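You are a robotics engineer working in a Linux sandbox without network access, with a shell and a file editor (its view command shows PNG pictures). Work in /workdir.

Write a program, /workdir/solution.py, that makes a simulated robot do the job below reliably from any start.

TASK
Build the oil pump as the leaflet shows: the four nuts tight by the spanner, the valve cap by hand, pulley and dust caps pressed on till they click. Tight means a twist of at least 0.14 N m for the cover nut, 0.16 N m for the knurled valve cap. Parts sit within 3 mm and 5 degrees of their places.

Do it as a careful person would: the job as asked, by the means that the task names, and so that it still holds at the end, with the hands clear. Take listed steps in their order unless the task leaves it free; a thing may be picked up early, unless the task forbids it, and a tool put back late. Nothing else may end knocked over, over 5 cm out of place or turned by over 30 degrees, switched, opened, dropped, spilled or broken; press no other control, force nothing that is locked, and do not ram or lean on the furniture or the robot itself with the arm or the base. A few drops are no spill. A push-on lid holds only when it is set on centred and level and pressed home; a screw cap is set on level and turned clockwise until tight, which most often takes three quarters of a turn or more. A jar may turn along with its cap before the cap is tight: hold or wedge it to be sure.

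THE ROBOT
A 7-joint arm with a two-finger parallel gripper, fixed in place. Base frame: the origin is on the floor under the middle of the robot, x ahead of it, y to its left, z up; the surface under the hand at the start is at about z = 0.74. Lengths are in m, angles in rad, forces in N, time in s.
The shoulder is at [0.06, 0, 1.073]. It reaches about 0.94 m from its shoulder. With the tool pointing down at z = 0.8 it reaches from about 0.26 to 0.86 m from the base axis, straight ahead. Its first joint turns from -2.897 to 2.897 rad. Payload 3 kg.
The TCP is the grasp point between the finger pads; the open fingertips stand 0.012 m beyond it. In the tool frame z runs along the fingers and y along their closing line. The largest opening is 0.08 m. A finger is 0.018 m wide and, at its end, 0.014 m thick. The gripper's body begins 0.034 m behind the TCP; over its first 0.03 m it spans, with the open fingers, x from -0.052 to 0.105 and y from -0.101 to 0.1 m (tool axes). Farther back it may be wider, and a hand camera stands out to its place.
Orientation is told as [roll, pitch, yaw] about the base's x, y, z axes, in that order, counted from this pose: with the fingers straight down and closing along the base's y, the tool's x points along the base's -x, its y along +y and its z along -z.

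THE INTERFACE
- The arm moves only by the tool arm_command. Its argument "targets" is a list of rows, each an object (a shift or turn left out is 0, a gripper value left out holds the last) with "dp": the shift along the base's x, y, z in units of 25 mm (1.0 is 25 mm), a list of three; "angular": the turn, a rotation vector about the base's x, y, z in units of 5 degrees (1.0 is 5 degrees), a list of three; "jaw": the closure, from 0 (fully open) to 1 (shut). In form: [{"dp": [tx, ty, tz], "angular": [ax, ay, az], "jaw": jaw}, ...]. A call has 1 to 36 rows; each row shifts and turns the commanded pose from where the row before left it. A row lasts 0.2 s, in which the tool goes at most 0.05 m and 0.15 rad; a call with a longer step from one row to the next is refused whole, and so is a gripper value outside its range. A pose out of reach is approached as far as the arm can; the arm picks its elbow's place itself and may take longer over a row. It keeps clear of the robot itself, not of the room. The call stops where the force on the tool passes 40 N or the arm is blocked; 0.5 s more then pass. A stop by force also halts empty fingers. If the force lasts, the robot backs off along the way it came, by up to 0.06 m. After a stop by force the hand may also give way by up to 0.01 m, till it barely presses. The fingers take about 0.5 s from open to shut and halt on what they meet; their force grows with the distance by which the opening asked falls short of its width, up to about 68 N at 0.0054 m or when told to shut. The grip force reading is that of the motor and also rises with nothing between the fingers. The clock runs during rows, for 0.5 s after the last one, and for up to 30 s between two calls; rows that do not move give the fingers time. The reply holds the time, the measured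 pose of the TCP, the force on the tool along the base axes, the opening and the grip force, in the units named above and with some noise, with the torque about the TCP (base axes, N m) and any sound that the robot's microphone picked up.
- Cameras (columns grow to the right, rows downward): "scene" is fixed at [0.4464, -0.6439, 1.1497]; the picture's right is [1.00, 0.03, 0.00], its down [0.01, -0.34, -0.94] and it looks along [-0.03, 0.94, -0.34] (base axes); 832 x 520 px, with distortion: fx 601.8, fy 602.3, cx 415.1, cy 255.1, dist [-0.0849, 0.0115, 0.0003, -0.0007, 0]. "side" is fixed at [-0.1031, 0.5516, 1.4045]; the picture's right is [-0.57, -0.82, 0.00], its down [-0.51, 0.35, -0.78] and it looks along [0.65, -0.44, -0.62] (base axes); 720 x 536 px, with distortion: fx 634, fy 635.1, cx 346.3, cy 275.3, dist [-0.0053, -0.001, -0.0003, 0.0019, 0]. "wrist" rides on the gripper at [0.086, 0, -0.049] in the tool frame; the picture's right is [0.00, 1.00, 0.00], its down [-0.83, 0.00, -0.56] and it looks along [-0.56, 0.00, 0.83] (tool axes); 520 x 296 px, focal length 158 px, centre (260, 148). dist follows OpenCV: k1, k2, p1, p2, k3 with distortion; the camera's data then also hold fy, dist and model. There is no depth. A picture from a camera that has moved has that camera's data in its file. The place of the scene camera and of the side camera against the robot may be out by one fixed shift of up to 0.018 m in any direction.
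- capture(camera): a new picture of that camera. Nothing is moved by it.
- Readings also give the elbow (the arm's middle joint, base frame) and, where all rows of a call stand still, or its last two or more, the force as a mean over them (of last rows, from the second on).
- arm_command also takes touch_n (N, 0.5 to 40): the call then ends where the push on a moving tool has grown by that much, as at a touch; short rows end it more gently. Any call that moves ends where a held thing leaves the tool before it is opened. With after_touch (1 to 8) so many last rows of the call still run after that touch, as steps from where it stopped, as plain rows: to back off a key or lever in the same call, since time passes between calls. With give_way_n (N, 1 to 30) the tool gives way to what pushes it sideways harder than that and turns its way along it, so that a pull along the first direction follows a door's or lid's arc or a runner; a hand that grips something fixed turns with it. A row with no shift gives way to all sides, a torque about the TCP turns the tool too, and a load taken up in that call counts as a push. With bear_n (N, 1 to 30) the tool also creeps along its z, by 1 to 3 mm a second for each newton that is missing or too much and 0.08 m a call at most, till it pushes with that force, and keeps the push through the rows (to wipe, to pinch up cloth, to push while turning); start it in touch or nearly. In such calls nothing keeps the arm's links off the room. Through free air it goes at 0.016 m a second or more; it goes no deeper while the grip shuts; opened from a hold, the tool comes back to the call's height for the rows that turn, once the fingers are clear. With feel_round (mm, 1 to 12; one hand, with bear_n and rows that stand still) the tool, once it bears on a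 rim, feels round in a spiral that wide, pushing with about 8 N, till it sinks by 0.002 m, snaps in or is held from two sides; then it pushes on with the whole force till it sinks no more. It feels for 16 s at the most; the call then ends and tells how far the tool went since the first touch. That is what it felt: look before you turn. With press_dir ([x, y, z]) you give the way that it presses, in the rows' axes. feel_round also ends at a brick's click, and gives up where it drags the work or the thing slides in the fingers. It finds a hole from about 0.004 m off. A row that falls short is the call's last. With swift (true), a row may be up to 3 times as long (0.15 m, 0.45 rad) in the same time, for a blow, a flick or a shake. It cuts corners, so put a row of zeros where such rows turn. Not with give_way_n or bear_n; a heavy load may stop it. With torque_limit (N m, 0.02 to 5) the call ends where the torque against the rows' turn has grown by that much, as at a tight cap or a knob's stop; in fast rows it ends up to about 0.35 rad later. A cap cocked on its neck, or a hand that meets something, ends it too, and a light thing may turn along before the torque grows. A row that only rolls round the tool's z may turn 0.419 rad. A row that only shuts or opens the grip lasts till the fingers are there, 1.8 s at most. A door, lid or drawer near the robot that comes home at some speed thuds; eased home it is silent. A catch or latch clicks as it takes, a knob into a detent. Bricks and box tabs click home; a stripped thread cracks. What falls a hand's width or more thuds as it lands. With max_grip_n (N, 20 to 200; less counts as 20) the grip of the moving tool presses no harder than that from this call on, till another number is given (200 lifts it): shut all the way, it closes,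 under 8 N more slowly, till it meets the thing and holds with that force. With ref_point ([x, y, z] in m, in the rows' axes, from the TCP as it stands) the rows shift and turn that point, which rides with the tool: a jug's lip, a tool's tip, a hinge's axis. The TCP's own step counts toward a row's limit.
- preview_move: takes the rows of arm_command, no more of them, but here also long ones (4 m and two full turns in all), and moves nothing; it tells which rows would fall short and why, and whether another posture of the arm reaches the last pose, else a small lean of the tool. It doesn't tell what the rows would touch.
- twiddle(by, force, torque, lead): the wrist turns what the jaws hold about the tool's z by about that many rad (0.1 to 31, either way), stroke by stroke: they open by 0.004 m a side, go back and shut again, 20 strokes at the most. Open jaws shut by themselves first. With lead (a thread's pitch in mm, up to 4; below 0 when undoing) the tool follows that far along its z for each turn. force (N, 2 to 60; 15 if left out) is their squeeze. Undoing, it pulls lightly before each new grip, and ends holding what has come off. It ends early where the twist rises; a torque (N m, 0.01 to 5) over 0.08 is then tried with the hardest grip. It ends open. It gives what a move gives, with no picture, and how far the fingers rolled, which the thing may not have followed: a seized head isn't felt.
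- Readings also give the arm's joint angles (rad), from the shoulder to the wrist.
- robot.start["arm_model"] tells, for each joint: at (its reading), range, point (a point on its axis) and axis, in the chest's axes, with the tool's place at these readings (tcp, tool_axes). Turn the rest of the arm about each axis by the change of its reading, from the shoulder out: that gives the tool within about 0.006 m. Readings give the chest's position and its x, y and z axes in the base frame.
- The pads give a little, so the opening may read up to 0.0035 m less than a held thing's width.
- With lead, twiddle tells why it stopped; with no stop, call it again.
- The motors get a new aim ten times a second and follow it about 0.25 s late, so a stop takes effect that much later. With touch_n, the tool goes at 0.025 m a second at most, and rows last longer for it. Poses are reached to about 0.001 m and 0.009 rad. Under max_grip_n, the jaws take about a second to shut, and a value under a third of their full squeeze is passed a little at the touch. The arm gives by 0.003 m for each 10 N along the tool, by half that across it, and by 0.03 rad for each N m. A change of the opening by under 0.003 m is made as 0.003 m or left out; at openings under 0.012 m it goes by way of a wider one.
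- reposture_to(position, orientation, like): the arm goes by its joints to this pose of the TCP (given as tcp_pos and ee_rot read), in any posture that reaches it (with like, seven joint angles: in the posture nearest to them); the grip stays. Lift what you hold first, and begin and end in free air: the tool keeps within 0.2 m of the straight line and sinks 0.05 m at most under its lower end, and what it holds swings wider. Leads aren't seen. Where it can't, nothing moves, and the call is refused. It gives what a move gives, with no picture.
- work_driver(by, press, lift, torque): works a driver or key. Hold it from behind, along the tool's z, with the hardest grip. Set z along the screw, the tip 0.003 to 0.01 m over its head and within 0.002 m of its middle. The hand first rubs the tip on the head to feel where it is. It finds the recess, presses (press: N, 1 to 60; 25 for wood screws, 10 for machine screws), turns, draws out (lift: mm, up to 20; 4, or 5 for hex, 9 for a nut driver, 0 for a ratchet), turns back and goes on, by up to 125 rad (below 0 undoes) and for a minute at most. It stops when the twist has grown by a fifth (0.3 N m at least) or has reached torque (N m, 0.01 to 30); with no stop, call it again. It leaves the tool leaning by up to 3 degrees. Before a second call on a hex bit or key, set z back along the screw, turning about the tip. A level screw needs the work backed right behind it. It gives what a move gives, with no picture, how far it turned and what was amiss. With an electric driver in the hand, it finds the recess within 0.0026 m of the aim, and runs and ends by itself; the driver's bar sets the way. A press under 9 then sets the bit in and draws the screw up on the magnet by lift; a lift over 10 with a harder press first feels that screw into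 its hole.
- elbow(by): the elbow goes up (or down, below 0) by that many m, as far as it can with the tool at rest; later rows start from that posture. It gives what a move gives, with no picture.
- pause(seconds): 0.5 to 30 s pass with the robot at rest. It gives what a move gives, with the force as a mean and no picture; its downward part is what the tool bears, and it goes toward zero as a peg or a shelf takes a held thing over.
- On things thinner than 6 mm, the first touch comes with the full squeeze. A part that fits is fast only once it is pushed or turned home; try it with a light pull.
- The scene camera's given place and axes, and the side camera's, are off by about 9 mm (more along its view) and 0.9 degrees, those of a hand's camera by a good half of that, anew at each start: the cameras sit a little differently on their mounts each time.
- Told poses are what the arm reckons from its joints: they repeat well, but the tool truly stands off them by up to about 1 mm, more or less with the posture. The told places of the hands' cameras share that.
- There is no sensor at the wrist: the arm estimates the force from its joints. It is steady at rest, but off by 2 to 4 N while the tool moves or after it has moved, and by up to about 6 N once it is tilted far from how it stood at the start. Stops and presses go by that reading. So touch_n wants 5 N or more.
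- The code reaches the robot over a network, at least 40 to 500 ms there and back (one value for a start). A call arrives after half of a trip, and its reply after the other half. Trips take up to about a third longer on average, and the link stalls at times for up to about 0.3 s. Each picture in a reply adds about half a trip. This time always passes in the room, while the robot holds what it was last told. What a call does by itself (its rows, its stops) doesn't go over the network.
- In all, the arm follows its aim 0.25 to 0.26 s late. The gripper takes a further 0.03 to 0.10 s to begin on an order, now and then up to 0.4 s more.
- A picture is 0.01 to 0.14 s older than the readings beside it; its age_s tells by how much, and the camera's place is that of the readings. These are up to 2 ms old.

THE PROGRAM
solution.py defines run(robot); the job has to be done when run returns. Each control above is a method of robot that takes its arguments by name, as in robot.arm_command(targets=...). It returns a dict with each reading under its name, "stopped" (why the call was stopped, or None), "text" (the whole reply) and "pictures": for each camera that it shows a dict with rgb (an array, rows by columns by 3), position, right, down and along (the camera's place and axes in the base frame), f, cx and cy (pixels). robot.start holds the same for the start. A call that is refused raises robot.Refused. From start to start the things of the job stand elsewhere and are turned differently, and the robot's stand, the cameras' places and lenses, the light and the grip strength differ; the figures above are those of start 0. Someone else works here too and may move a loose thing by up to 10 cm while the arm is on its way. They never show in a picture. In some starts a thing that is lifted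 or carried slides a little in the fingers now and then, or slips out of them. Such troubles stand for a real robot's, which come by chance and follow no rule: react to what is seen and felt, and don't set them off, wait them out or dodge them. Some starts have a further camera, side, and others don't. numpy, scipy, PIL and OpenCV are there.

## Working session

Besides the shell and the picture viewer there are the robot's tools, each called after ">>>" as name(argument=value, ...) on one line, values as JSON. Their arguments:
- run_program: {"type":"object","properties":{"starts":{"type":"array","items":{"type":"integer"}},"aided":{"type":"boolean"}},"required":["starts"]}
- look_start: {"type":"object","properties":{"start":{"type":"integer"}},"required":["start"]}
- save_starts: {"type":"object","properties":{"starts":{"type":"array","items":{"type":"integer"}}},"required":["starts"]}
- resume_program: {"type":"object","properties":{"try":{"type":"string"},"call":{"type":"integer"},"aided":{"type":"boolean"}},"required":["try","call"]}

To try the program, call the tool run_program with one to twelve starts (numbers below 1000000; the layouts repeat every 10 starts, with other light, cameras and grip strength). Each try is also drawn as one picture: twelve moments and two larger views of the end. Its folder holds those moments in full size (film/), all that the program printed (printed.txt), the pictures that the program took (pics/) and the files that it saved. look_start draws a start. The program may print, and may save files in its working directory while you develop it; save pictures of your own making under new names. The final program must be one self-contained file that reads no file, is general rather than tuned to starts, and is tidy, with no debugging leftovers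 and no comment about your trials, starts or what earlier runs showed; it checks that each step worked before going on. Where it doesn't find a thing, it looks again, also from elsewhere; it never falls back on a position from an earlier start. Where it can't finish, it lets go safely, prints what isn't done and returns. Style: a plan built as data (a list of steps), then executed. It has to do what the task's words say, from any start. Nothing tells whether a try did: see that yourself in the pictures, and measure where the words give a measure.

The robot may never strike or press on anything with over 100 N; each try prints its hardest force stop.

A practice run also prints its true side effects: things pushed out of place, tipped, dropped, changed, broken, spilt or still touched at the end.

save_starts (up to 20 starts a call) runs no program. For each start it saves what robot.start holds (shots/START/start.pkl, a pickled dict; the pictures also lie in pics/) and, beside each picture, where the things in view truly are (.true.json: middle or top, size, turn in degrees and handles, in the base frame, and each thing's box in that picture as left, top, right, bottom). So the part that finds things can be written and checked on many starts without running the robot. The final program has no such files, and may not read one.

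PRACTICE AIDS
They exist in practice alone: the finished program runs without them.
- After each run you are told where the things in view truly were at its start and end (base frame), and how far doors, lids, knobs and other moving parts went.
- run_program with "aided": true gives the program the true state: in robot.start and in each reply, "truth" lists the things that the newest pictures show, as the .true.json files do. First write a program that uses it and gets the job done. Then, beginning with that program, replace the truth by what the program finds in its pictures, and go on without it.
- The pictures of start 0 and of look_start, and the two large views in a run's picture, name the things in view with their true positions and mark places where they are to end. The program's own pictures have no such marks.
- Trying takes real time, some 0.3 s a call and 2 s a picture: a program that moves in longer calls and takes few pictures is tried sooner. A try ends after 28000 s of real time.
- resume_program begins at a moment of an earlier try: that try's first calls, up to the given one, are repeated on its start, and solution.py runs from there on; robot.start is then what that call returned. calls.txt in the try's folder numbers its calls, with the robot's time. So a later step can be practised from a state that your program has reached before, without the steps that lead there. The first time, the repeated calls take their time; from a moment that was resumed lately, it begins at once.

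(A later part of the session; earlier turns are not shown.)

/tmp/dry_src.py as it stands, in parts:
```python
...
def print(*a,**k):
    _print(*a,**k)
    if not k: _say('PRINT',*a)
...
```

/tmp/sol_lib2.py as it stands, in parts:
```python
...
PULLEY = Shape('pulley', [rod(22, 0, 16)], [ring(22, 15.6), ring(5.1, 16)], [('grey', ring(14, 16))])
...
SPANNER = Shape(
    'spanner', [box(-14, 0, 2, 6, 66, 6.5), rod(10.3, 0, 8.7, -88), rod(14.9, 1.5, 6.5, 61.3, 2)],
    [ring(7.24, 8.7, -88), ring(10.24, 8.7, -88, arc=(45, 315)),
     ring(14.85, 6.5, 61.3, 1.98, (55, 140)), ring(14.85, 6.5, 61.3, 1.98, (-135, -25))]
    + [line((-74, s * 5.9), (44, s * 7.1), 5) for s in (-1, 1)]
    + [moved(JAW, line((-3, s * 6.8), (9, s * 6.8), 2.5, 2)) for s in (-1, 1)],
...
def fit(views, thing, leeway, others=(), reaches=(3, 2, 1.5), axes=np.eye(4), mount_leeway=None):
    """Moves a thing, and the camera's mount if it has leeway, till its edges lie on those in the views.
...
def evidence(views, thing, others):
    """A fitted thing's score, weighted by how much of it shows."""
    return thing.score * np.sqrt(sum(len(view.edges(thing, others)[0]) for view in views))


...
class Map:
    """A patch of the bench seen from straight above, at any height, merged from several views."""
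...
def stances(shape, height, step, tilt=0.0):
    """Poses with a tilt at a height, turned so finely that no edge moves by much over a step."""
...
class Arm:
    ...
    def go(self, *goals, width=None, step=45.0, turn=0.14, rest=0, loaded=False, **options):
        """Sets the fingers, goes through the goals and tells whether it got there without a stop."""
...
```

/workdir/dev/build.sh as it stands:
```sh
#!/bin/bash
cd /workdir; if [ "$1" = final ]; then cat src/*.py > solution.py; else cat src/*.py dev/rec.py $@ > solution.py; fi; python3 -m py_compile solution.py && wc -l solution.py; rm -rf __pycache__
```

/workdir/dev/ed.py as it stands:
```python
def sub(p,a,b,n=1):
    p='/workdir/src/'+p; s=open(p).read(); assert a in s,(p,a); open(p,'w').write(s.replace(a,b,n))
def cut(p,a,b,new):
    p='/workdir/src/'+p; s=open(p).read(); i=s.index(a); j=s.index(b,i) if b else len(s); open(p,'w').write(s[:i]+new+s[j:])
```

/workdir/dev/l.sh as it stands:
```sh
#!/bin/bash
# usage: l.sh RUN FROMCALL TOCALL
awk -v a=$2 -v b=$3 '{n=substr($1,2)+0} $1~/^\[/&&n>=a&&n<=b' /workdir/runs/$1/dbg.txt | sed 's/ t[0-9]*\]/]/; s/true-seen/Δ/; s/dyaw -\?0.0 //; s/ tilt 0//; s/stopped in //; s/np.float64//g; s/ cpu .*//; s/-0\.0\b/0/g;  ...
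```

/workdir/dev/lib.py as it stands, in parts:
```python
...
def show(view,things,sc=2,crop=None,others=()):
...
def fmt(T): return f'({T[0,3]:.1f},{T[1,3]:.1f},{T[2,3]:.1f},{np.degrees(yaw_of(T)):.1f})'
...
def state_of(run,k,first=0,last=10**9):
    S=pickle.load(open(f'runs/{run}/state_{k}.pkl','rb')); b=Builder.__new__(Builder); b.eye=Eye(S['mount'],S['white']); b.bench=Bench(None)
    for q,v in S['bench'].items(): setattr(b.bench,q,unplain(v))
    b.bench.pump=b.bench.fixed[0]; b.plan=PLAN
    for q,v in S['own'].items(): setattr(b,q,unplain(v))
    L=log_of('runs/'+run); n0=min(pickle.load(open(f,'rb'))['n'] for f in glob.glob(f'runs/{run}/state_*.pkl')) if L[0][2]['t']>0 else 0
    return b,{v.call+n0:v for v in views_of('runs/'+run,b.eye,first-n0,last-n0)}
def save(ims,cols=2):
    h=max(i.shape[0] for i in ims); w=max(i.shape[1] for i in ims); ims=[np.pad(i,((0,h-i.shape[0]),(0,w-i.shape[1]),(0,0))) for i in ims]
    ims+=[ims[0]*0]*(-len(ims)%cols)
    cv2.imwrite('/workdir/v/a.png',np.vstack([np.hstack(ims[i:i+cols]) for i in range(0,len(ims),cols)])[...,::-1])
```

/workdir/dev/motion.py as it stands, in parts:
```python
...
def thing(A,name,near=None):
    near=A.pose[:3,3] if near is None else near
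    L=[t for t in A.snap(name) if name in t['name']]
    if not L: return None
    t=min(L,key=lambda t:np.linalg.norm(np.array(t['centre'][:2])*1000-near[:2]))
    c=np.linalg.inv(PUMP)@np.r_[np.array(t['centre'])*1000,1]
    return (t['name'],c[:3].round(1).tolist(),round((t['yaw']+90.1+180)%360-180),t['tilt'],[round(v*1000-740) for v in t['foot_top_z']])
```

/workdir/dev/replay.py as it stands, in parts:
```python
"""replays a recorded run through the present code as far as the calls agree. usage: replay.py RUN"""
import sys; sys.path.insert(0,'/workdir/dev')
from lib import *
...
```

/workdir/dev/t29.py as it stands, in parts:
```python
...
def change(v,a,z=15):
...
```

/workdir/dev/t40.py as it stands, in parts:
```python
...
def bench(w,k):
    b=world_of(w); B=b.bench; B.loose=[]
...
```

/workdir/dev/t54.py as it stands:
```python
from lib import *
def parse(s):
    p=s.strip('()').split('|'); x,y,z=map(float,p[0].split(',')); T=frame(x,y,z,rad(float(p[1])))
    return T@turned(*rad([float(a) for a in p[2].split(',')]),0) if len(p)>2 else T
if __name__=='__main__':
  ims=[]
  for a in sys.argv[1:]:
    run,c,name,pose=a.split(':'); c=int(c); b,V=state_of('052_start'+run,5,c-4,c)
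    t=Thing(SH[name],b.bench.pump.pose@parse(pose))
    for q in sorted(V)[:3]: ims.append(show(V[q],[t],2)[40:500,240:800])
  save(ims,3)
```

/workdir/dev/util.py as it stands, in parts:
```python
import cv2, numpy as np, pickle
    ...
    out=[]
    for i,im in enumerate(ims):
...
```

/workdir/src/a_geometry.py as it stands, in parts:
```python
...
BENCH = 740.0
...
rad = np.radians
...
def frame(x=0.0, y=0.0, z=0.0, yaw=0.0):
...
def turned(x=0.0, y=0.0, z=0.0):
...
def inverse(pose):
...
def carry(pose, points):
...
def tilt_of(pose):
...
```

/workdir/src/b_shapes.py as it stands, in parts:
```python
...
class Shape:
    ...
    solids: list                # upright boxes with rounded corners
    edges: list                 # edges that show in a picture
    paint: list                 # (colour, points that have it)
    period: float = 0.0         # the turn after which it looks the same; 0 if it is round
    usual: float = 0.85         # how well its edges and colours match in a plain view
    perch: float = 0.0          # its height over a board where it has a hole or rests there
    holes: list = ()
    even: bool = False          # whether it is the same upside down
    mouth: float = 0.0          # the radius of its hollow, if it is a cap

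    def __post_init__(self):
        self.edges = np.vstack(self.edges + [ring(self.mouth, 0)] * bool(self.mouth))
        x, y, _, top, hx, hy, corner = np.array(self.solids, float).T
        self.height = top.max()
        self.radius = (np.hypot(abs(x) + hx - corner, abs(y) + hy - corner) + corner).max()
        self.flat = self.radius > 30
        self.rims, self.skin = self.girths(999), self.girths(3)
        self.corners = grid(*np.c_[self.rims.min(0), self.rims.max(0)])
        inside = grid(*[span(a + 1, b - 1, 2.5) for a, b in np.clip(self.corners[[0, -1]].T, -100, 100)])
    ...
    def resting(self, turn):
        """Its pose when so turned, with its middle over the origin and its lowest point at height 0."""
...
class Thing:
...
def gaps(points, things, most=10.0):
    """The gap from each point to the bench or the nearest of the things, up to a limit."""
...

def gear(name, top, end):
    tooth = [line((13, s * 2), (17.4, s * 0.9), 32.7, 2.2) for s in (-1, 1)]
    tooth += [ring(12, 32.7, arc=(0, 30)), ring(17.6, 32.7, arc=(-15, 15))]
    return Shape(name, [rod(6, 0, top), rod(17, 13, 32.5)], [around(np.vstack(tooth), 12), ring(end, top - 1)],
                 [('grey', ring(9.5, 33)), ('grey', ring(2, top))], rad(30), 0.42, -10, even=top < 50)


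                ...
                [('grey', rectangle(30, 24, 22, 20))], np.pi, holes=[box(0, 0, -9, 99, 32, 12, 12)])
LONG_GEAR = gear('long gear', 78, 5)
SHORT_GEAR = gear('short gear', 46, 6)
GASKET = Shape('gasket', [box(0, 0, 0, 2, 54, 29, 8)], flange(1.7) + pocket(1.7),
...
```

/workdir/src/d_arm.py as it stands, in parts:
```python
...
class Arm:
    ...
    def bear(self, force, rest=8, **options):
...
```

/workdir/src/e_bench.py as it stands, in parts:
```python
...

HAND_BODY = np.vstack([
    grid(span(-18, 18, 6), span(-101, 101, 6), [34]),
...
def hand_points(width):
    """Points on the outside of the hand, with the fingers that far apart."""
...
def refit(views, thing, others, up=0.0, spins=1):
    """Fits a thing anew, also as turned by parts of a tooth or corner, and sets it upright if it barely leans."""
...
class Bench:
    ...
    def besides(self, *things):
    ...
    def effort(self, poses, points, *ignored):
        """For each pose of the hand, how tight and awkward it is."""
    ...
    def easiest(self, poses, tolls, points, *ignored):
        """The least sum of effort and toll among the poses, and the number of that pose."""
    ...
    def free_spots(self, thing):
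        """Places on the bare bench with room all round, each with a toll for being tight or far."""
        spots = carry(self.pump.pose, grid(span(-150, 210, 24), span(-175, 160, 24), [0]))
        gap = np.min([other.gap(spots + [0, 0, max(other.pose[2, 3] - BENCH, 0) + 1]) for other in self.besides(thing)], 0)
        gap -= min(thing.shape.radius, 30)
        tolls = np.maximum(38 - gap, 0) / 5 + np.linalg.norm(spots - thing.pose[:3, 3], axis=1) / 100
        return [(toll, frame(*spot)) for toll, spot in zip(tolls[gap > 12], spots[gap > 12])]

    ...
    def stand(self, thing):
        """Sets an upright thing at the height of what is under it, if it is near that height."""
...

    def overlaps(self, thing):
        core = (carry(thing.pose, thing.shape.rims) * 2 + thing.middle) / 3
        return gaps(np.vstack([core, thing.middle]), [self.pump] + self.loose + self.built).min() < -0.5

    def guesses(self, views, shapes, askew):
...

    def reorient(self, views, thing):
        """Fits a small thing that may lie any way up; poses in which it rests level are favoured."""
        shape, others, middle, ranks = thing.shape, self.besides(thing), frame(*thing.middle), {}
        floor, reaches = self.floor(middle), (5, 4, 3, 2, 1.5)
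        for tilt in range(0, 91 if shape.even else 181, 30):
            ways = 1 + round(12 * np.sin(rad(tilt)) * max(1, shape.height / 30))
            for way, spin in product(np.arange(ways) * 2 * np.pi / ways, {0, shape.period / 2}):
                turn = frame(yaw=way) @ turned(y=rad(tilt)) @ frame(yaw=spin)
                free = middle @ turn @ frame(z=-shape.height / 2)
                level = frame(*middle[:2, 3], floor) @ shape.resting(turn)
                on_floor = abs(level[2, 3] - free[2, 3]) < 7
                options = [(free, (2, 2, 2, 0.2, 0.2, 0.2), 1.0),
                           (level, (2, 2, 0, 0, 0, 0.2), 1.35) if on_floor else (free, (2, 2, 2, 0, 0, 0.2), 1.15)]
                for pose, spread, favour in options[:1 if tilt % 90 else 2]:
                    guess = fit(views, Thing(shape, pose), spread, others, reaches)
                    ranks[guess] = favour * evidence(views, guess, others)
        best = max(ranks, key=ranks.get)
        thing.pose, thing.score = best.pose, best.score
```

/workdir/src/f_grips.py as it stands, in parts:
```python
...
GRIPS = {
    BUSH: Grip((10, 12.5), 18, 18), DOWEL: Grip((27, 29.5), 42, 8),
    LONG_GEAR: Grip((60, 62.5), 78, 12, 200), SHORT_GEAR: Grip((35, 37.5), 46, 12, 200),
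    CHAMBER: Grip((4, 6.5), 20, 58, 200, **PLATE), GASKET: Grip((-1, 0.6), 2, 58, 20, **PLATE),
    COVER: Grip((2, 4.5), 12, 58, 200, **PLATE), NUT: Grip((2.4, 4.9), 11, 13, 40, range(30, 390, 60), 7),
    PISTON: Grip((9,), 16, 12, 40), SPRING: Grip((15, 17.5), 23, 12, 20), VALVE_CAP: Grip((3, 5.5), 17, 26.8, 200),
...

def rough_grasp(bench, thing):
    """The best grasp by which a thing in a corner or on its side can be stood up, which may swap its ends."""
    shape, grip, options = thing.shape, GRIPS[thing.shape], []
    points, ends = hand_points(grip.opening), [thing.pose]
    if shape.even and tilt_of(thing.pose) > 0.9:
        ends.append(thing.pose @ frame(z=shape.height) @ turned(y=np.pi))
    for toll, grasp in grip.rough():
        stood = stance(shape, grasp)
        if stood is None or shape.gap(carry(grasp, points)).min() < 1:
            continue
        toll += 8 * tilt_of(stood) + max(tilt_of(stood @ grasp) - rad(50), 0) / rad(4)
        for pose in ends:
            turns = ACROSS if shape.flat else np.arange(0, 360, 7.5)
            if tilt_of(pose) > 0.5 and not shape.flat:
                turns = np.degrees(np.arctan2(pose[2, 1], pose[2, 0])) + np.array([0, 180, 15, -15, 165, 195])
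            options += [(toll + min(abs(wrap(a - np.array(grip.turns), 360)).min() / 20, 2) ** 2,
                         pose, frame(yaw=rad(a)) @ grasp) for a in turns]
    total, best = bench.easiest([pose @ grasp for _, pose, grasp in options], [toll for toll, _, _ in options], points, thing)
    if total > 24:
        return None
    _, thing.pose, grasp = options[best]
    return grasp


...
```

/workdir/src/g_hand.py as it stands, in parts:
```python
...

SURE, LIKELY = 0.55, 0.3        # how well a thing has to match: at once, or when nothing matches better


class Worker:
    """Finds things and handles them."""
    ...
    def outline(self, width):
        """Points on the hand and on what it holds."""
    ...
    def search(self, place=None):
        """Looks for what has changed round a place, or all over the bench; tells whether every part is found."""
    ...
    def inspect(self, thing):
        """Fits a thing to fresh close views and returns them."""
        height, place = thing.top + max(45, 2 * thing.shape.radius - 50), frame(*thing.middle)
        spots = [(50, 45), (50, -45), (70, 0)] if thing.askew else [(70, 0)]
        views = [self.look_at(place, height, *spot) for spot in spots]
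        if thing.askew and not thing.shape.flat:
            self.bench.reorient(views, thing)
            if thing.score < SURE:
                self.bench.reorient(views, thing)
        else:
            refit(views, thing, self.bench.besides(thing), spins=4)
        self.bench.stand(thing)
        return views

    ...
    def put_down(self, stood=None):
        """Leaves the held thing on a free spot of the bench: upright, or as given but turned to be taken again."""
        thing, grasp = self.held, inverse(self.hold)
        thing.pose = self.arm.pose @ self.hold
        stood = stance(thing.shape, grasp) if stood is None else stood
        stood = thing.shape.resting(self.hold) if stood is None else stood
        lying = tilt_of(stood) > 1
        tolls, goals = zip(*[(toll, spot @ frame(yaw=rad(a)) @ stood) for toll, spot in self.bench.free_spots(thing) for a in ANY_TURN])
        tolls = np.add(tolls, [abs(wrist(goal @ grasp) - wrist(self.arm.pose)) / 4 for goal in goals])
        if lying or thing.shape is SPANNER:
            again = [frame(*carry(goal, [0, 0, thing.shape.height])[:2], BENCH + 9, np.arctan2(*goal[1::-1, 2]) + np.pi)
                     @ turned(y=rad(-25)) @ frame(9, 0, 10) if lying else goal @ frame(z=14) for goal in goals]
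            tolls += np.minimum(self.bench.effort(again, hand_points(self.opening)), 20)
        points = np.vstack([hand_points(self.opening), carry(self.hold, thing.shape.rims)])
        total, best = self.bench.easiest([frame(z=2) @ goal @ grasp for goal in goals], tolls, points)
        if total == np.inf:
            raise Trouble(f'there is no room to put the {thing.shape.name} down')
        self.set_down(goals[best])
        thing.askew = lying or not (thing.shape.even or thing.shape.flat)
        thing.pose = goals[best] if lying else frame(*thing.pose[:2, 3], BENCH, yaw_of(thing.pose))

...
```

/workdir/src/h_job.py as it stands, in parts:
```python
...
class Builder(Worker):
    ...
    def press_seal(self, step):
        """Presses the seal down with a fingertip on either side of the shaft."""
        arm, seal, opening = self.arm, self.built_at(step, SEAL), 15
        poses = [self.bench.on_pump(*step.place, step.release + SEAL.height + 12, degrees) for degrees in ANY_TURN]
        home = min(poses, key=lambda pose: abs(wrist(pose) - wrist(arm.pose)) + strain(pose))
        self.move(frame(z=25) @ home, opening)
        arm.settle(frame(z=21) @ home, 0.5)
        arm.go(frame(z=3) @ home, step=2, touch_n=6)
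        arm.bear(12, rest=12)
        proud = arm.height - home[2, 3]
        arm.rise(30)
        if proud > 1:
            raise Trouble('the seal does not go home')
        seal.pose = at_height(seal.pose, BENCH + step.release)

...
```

```bash
cd /workdir && cat > /tmp/e2.py <<'EOF'
import sys; sys.path.insert(0,'/workdir/dev')
from ed import *
sub('h_job.py','''        arm.go(frame(z=3) @ home, step=2, touch_n=6)
        arm.bear(12, rest=12)''','''        arm.go(frame(z=-2) @ home, step=1.2, touch_n=6)
        arm.bear(12)''')
sub('b_shapes.py','''    mouth: float = 0.0          # the radius of its hollow, if it is a cap
''','''    mouth: float = 0.0          # the radius of its hollow, if it is a cap
    prone: float = 90.0         # its tilt in degrees when it has fallen over
''')
sub('b_shapes.py','def gear(name, top, end):','def gear(name, top, end, **more):')
sub('b_shapes.py','rad(30), 0.42, -10, even=top < 50)','rad(30), 0.42, -10, **more)')
sub('b_shapes.py',"gear('long gear', 78, 5)","gear('long gear', 78, 5, prone=104.5)")
sub('b_shapes.py',"gear('short gear', 46, 6)","gear('short gear', 46, 6, even=True)")
sub('e_bench.py','''                turn = frame(yaw=way) @ turned(y=rad(tilt)) @ frame(yaw=spin)
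''','''                turn = frame(yaw=way) @ turned(y=rad(shape.prone if tilt == 90 else tilt)) @ frame(yaw=spin)
''')
sub('e_bench.py','''    def overlaps(self, thing):
        core = (carry(thing.pose, thing.shape.rims) * 2 + thing.middle) / 3
        return gaps(np.vstack([core, thing.middle]), [self.pump] + self.loose + self.built).min() < -0.5
''','''    def overlaps(self, thing, *ignored):
        core = (carry(thing.pose, thing.shape.rims) * 2 + thing.middle) / 3
        others = [other for other in [self.pump] + self.loose + self.built if other not in ignored]
        return gaps(np.vstack([core, thing.middle]), others).min() < -0.5
''')
cut('e_bench.py','    def reorient(self, views, thing):',None,'''    def follow(self, views, thing):
        """Fits an upright thing that may have been nudged."""
        chart = Map(views, thing.pose, 25, 25, 1.0, margin=110)
        near = chart.search(thing.shape, stances(thing.shape, thing.pose[2, 3], chart.step), 1)[0]
        if refit(views, near, self.besides(thing)).score > SURE + 0.1 and not self.overlaps(near, thing):
            thing.pose, thing.score = near.pose, near.score

    def reorient(self, views, thing):
        """Fits a thing that may lie any way up."""
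        others = self.besides(thing)
        ranks = {}
        for pose, spread, favour in flat_guesses(thing) if thing.shape.flat else self.small_guesses(thing):
            guess = fit(views, Thing(thing.shape, pose), spread, others, (5, 4, 3, 2, 1.5))
            ranks[guess] = favour * evidence(views, guess, others)
        best = max(ranks, key=ranks.get)
        thing.pose, thing.score = best.pose, best.score

    def small_guesses(self, thing):
        """Poses about a small thing's middle, each with its leeway and its favour; resting level is favoured."""
        shape, middle = thing.shape, frame(*thing.middle)
        floor = self.floor(middle)
        for tilt in range(0, 91 if shape.even else 181, 30):
            ways = 1 + round(12 * np.sin(rad(tilt)) * max(1, shape.height / 30))
            for way, spin in product(np.arange(ways) * 2 * np.pi / ways, {0, shape.period / 2}):
                turn = frame(yaw=way) @ turned(y=rad(shape.prone if tilt == 90 else tilt)) @ frame(yaw=spin)
                free = middle @ turn @ frame(z=-shape.height / 2)
                level = frame(*middle[:2, 3], floor) @ shape.resting(turn)
                yield free, (2, 2, 2, 0.2, 0.2, 0.2), 1.0
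                if tilt % 90 == 0 and abs(level[2, 3] - free[2, 3]) < 7:
                    yield level, (2, 2, 0, 0, 0, 0.2), 1.35
                elif tilt % 90 == 0:
                    yield free, (2, 2, 2, 0, 0, 0.2), 1.15


def flat_guesses(thing):
    """A flat thing's pose, also end for end, slid along and rolled, each with its leeway and its favour."""
    middle = frame(z=thing.shape.height / 2)
    for yaw, slide, roll in product((0, np.pi), np.linspace(-0.24, 0.24, 7) * thing.shape.radius, (0, -0.35, 0.35)):
        yield thing.pose @ middle @ frame(slide, yaw=yaw) @ turned(x=roll) @ inverse(middle), (3, 3, 3, 0.15, 0.15, 0.15), 1.0
''')
sub('g_hand.py','''SURE, LIKELY = 0.55, 0.3        # how well a thing has to match: at once, or when nothing matches better


''','''
''')
sub('e_bench.py','''HAND_BODY = ''','''SURE, LIKELY = 0.55, 0.3        # how well a thing has to match: at once, or when nothing matches better
HAND_BODY = ''')
cut('g_hand.py','        if thing.askew and not thing.shape.flat:\n            self.bench.reorient','        self.bench.stand(thing)','''        if thing.askew:
            self.bench.reorient(views, thing)
        if thing.shape.flat or not thing.askew:
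            refit(views, thing, self.bench.besides(thing), spins=4)
        if thing.score < SURE:
            (self.bench.reorient if thing.askew else self.bench.follow)(views, thing)
''')
EOF
python3 /tmp/e2.py; sed -n 1,12p src/g_hand.py; dev/l.sh 052_start510 1295 1330; dev/l.sh 052_start512 1490 1510
```

```text
# ---------------------------------------------------------------- looking, taking and letting go


class Worker:
    """Finds things and handles them."""

    def __init__(self, robot, plan):
        self.robot, self.arm, self.eye = robot, Arm(robot), Eye()
        self.plan = plan
        self.bench = None
        self.held, self.hold = None, None   # the thing in the hand and its pose in the hand's frame
        self.opening = 0.0                  # how wide the fingers were before they took it
[1311] candidates spanner [('(31.6,-92.9,34.6|-100.6|40.6,27.2)', (0.47))]
[1317] visit spanner 3 (30.4,-90.5,36.8|-100.1|43.7,26.3) 0.56 
[1317] searched (35.9,-57.3,101.9|81.8|-0.6,-0.3) missing [] last ('spanner', '(30.4,-90.5,36.8|-100.1|43.7,26.3)', (0.56))
[1494] visit pulley 1 (-152.5,14.0,14.0|0) 0.32 
[1494] candidates short gear []
[1494] candidates nut [('(70.2,-91.5,0.2|-100.2)', (1.08)), ('(-131.6,34.3,23.4|-141.4|0.9,89.9)', (0.24)), ('(-161.1,14.4,16.5|-42.9|-4.8,34.0)', (0.65))]
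[1500] visit nut 3 (70.3,-91.8,0|140.8) 1.13 Δ [0, 0.4, -0.5] dyaw 3.2
[1500] candidates pulley [('(-146.6,10.3,25.8|2.6|-3.8,55.3)', (0.31))]
[1506] visit pulley 3 (-141.0,8.9,24.4|144.4|-10.7,27.5) 0.41 
[1506] searched (64.0,-68.0,79.1|25.2|-0.2,0.1) missing [('short gear', [([-1046.0, -866.0, -723.0], 90)]), ('pulley', [])] last ('nut', '(70.3,-91.8,0|140.8)', (1.13))
```

```bash
cd /workdir && cat > dev/t57.py <<'EOF'
from lib import *
from t54 import parse
b,V=state_of('052_start510',5,1312,1317); V=list(V.values())
t=Thing(SPANNER,b.bench.pump.pose@parse('(31.6,-92.9,34.6|-100.6|40.6,27.2)'),.47,True)
b,_=state_of('052_start510',16,0,0); b.bench.loose=[x for x in b.bench.loose if x.shape is not SPANNER]
for k in range(2):
    t0=time.time(); b.bench.reorient(V,t); refit(V,t,b.bench.besides(t),spins=4); print(fmt(inverse(b.bench.pump.pose)@t.pose),t.score,time.time()-t0)
ims=[show(v,[t],2)[40:500,240:800] for v in V[:3]]
b,V=state_of('052_start512',11,1470,1506)
t=next(t for t in b.bench.loose if t.shape is PULLEY); v=V[1494] if 1494 in V else None; print(list(V))
refit([v],t,b.bench.besides(t)); print(fmt(inverse(b.bench.pump.pose)@t.pose),t.score); b.bench.follow([v],t); print(fmt(inverse(b.bench.pump.pose)@t.pose),t.score)
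ims.append(show(v,[t],3,400))
save(ims,2)
EOF
python3 dev/t57.py
```

```text
(27.1,-68.9,51.2,87.5) 0.9574406708054665 1.1811623573303223
(26.0,-68.0,49.5,91.2) 1.009794513353481 1.1521780490875244
[1476, 1478, 1480, 1482, 1484, 1486, 1488, 1490, 1492, 1494, 1496, 1498, 1500, 1502, 1504, 1506]
(-152.5,14.0,14.0,-0.0) 0.3232073923744235
(-153.4,9.5,14.0,-0.0) 1.1081478011213337
```

View /workdir/v/a.png

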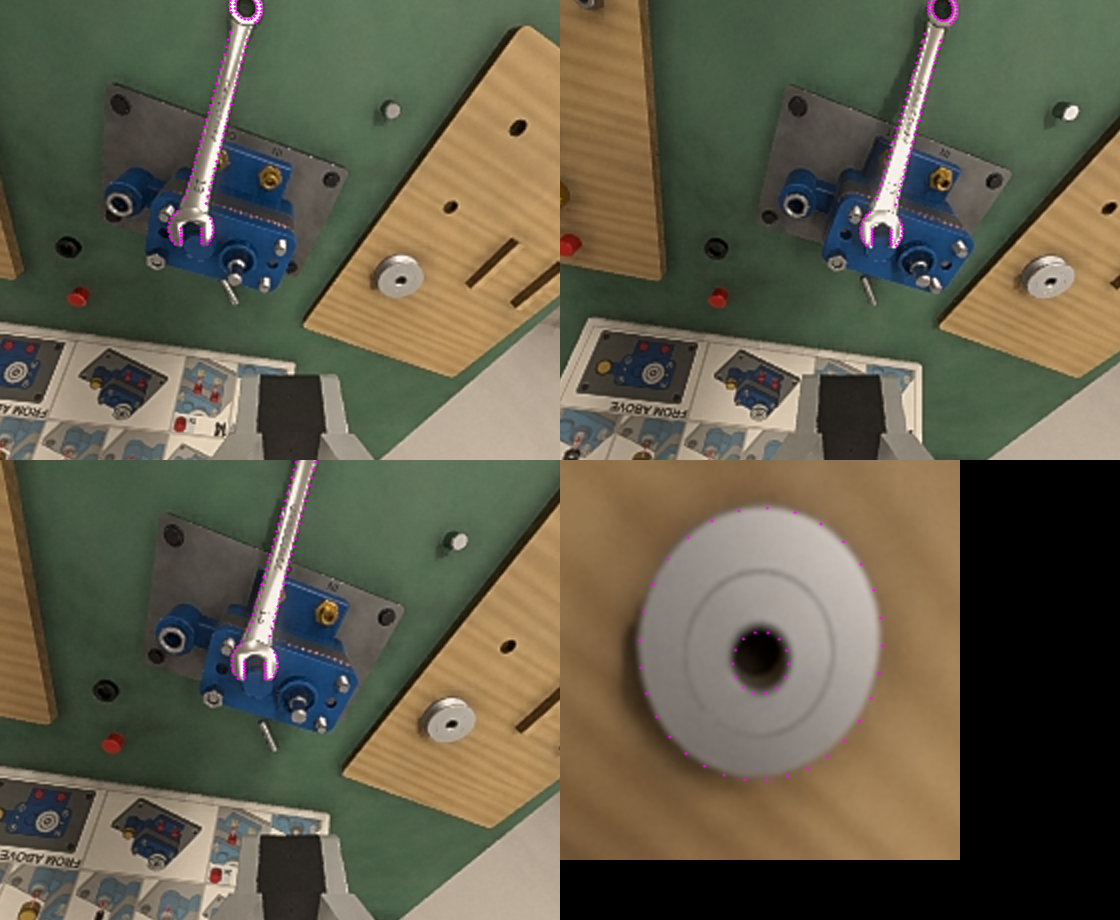

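```bash
cd /workdir && cat dev/replay.py; (for w in 10 11 12 13 14; do python3 dev/dry.py $w 2>&1 | tail -4; done > /tmp/d1.txt &  for w in 15 16 17 18 19; do python3 dev/dry.py $w 2>&1 | tail -4; done > /tmp/d2.txt; wait); cat /tmp/d1.txt /tmp/d2.txt
```

```text
"""replays a recorded run through the present code as far as the calls agree. usage: replay.py RUN"""
import sys; sys.path.insert(0,'/workdir/dev')
from lib import *
class End(Exception): pass
class Replay:
    class Refused(Exception): pass
    def __init__(s,run): s.L=log_of('runs/'+run); s.start=s.L[0][2]; s.n=0
    def __getattr__(s,name):
        def g(**k):
            s.n+=1
            if s.n>=len(s.L) or s.L[s.n][0]!=name: raise End(s.n)
            r=dict(s.L[s.n][2])
            if 'png' in r: r['pictures']={'wrist':dict(r['lens'],rgb=cv2.imdecode(r['png'],1))}
            return r
        return g
if __name__=='__main__':
  for run in sys.argv[1:]:
    b=Builder(Replay(run),PLAN); t0=time.time()
    try: b.look_round(None)
    except End as e: print('end',e)
    print(run,'missing',[s.name for s in b.missing()],len(b.bench.loose),sorted((round(t.score,2),t.shape.name) for t in b.bench.loose)[:3],round(time.time()-t0))
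the pump is built
world 10 time 1489 calls 1065 cpu 8
the pump is built
world 11 time 1470 calls 1043 cpu 7
the pump is built
world 12 time 1496 calls 1068 cpu 6
the pump is built
world 13 time 1467 calls 1043 cpu 5
the pump is built
world 14 time 1473 calls 1043 cpu 8
the pump is built
world 15 time 1501 calls 1071 cpu 13
the pump is built
world 16 time 1525 calls 1094 cpu 11
the pump is built
world 17 time 1496 calls 1065 cpu 12
the pump is built
world 18 time 1532 calls 1087 cpu 12
the pump is built
world 19 time 1508 calls 1068 cpu 7
```

```bash
cd /workdir && (for w in 10 12 14; do timeout 500 python3 dev/dry.py $w $w 2>&1 | grep -v "slipped out" | tail -8; done > /tmp/d1.txt &  (python3 dev/replay.py 051_start50; for w in 15 17; do timeout 500 python3 dev/dry.py $w $w 2>&1 | grep -v "slipped out" | tail -8; done) > /tmp/d2.txt 2>&1; wait); cat /tmp/d1.txt /tmp/d2.txt
```

```text
the pump is built
world 10 time 3379 calls 2601 cpu 87
the pump is built
world 12 time 3429 calls 2636 cpu 68
the pump is built
world 14 time 3394 calls 2578 cpu 131
051_start50 missing [] 21 [(np.float64(0.88), 'spring'), (np.float64(0.92), 'chamber'), (np.float64(0.92), 'gasket')] 48
set on the cover: there is no good hold on the cover
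set on the cover: there is no good hold on the cover
set on the cover: there is no good hold on the cover
set on the cover: there is no good hold on the cover
set on the cover: there is no good hold on the cover
set on the cover: there is no good hold on the cover
not done: set on the cover, run down a nut, run down a nut, run down a nut, run down a nut, take the spanner, tighten a nut, tighten a nut, tighten a nut, tighten a nut, put the spanner back, set in the piston, set in the spring, screw on the valve cap, set in the shaft seal, press the seal home, press on the pulley, press on a dust cap, press on a dust cap
world 15 time 1934 calls 1499 cpu 91
tighten a nut: the spanner has slid too far in the fingers
the pump is built
world 17 time 3309 calls 2561 cpu 88
```

```bash
cd /workdir && awk '/== 10 /{f=1} f' /tmp/dry_15.txt | cut -c1-200 | head -50
```

```text
[809 t983] == 10 set on the cover (0, 0) cpu 51 real 44
[819 t993] visit cover 1 (-281.4,53.9,14.0|-3.2) 1.00 
[819 t993] grasp (-281.4,53.9,30.5|176.8|-0.0,-22.0) -> (0.0,0.0,78.5|180.0|-0.0,-22.0)
[826 t1003] took (-281.4,53.9,14.0|-3.2) 1.00  hand (-281.4,53.9,46.5|176.8|0.0,-22.0) hold (-6.2,0.0,-15.3|-180.0|-0.0,-22.0) w57.5
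[827 t1007]    stop: the held thing left the tool   z124.5 [0, 0, 0] w0.0
[827 t1007] PRINT set on the cover: the part has slipped out of the fingers
[848 t1029] visit cover 1 (-130.8,22.1,14.0|108.8) 1.00 
[848 t1029] searched (-140.7,26.9,108.0|-1.6) missing [] last ('cover', '(-130.8,22.1,14.0|108.8)', 1.0) cpu 52
[858 t1039] visit cover 1 (-130.8,22.1,14.0|108.8) 1.00 
[858 t1039] grasp None
[865 t1048] took (-130.8,22.1,14.0|108.8) 1.00  hand (-137.7,42.4,46.0|108.8) hold (-21.5,0.0,-16.0|0.0) w57.5
[867 t1052] hold seen [0.0, 0.0, 0.0] [0.0, 0.0, 0.0] 0.10  w57.5 
[870 t1057] put down (-54.0,136.1,0.0|-179.9) hand (-75.5,136.0,41.3|-179.9)
[872 t1060] visit cover 1 (-54.0,136.1,0.0|-179.9) 1.00 
[872 t1060] grasp None
[879 t1070] took (-54.0,136.1,0.0|-179.9) 1.00  hand (-54.0,136.1,32.0|-179.9) hold (0.0,0.0,-16.0|0.0) w57.5
[881 t1072] hold seen [0.0, 0.0, 0.0] [0.0, 0.0, 0.0] 0.10  w57.5 
[884 t1077] put down (-54.0,136.1,0.0|-179.9) hand (-54.0,136.1,41.3|-179.9)
[886 t1080] visit cover 1 (-54.0,136.1,0.0|-179.9) 1.00 
[886 t1080] grasp None
[893 t1090] took (-54.0,136.1,0.0|-179.9) 1.00  hand (-54.0,136.1,32.0|-179.9) hold (0.0,0.0,-16.0|0.0) w57.5
[895 t1092] hold seen [0.0, 0.0, 0.0] [0.0, 0.0, 0.0] 0.10  w57.5 
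[898 t1097] put down (-54.0,136.1,0.0|-179.9) hand (-54.0,136.1,41.3|-179.9)
[900 t1100] visit cover 1 (-54.0,136.1,0.0|-179.9) 1.00 
[900 t1100] grasp None
[907 t1110] took (-54.0,136.1,0.0|-179.9) 1.00  hand (-54.0,136.1,32.0|-179.9) hold (0.0,0.0,-16.0|0.0) w57.5
[909 t1112] hold seen [0.0, 0.0, 0.0] [0.0, 0.0, 0.0] 0.10  w57.5 
[912 t1117] put down (-54.0,136.1,0.0|-179.9) hand (-54.0,136.1,41.3|-179.9)
[914 t1120] visit cover 1 (-54.0,136.1,0.0|-179.9) 1.00 
[914 t1120] grasp None
[921 t1130] took (-54.0,136.1,0.0|-179.9) 1.00  hand (-54.0,136.1,32.0|-179.9) hold (0.0,0.0,-16.0|0.0) w57.5
[923 t1132] hold seen [0.0, 0.0, 0.0] [0.0, 0.0, 0.0] 0.10  w57.5 
[926 t1137] put down (-54.0,136.1,0.0|-179.9) hand (-54.0,136.1,41.3|-179.9)
[928 t1140] visit cover 1 (-54.0,136.1,0.0|-179.9) 1.00 
[928 t1140] grasp None
[935 t1150] took (-54.0,136.1,0.0|-179.9) 1.00  hand (-54.0,136.1,32.0|-179.9) hold (0.0,0.0,-16.0|0.0) w57.5
[937 t1152] hold seen [0.0, 0.0, 0.0] [0.0, 0.0, 0.0] 0.10  w57.5 
[940 t1157] put down (-54.0,136.1,0.0|-179.9) hand (-54.0,136.1,41.3|-179.9)
[940 t1157] PRINT set on the cover: there is no good hold on the cover
[951 t1169] visit cover 1 (-54.0,136.1,0.0|-179.9) 1.00 
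[951 t1169] grasp None
[958 t1179] took (-54.0,136.1,0.0|-179.9) 1.00  hand (-54.0,136.1,32.0|-179.9) hold (0.0,0.0,-16.0|0.0) w57.5
[960 t1181] hold seen [0.0, 0.0, 0.0] [0.0, 0.0, 0.0] 0.10  w57.5 
[963 t1186] put down (-54.0,136.1,0.0|-179.9) hand (-54.0,136.1,41.3|-179.9)
[965 t1189] visit cover 1 (-54.0,136.1,0.0|-179.9) 1.00 
[965 t1189] grasp None
[972 t1199] took (-54.0,136.1,0.0|-179.9) 1.00  hand (-54.0,136.1,32.0|-179.9) hold (0.0,0.0,-16.0|0.0) w57.5
[974 t1201] hold seen [0.0, 0.0, 0.0] [0.0, 0.0, 0.0] 0.10  w57.5 
[977 t1206] put down (-54.0,136.1,0.0|-179.9) hand (-54.0,136.1,41.3|-179.9)
[979 t1209] visit cover 1 (-54.0,136.1,0.0|-179.9) 1.00 
```

```bash
cd /workdir && cat > /tmp/e3.py <<'EOF'
import sys; sys.path.insert(0,'/workdir/dev')
from ed import *
cut('g_hand.py','        if lying or thing.shape is SPANNER:','        points = np.vstack([hand_points(self.opening), carry(self.hold, thing.shape.rims)])','''        for hands in zip(*[next_holds(thing.shape, goal) for goal in goals]):
            tolls += np.minimum(self.bench.effort(hands, hand_points(self.opening)), 20)
''')
sub('g_hand.py','''        points = np.vstack([hand_points(self.opening), carry(self.hold, thing.shape.rims)])
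        total, best = self.bench.easiest([frame(z=2) @ goal @ grasp for goal in goals], tolls, points)
''','''        total, best = self.bench.easiest([frame(z=2) @ goal @ grasp for goal in goals], tolls, self.outline(self.opening))
''')
sub('f_grips.py','''def rough_grasp(''','''def next_holds(shape, pose):
    """Poses of the hand that have to be open to it if a thing left so is to be taken again."""
    if tilt_of(pose) > 1:
        end = frame(*carry(pose, [0, 0, shape.height])[:2], BENCH + 9, np.arctan2(*pose[1::-1, 2]) + np.pi)
        return [end @ turned(y=rad(-25)) @ frame(9, 0, 10)]
    return [pose @ frame(z=GRIPS[shape].lows[-1] + 13, yaw=rad(a)) for a in GRIPS[shape].turns if shape.flat]


def rough_grasp(''')
sub('e_bench.py','''        tolls = np.maximum(38 - gap, 0) / 5 + np.linalg.norm(spots - thing.pose[:3, 3], axis=1) / 100
''','''        way = np.linalg.norm(spots[:, :2] - thing.middle[:2], axis=1)
        tolls = np.maximum(38 - gap, 0) / 5 + way / 100 + (way < 20)
''')
sub('e_bench.py','''each with a toll for being tight or far."""''','''each with a toll for being tight, far or no change."""''')
EOF
python3 /tmp/e3.py; (for w in 15 11 13; do timeout 280 python3 dev/dry.py $w $w 2>&1 | grep -v "slipped out" | tail -8; done > /tmp/d1.txt &  (for w in 16 18 19; do timeout 280 python3 dev/dry.py $w $w 2>&1 | grep -v "slipped out" | tail -8; done) > /tmp/d2.txt 2>&1; wait); cut -c1-200 /tmp/d1.txt /tmp/d2.txt
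```

```text
tighten a nut: the spanner has slid too far in the fingers
the pump is built
world 15 time 3450 calls 2643 cpu 171
the pump is built
world 11 time 3386 calls 2572 cpu 172
the pump is built
world 13 time 3329 calls 2546 cpu 61
the pump is built
world 16 time 3460 calls 2657 cpu 135
tighten a nut: the spanner has slid too far in the fingers
the pump is built
world 18 time 3467 calls 2648 cpu 133
the pump is built
world 19 time 3375 calls 2584 cpu 86
```

```bash
cd /workdir && dev/build.sh && cp -r src dev/old/src_053
```

```text
2072 solution.py
```

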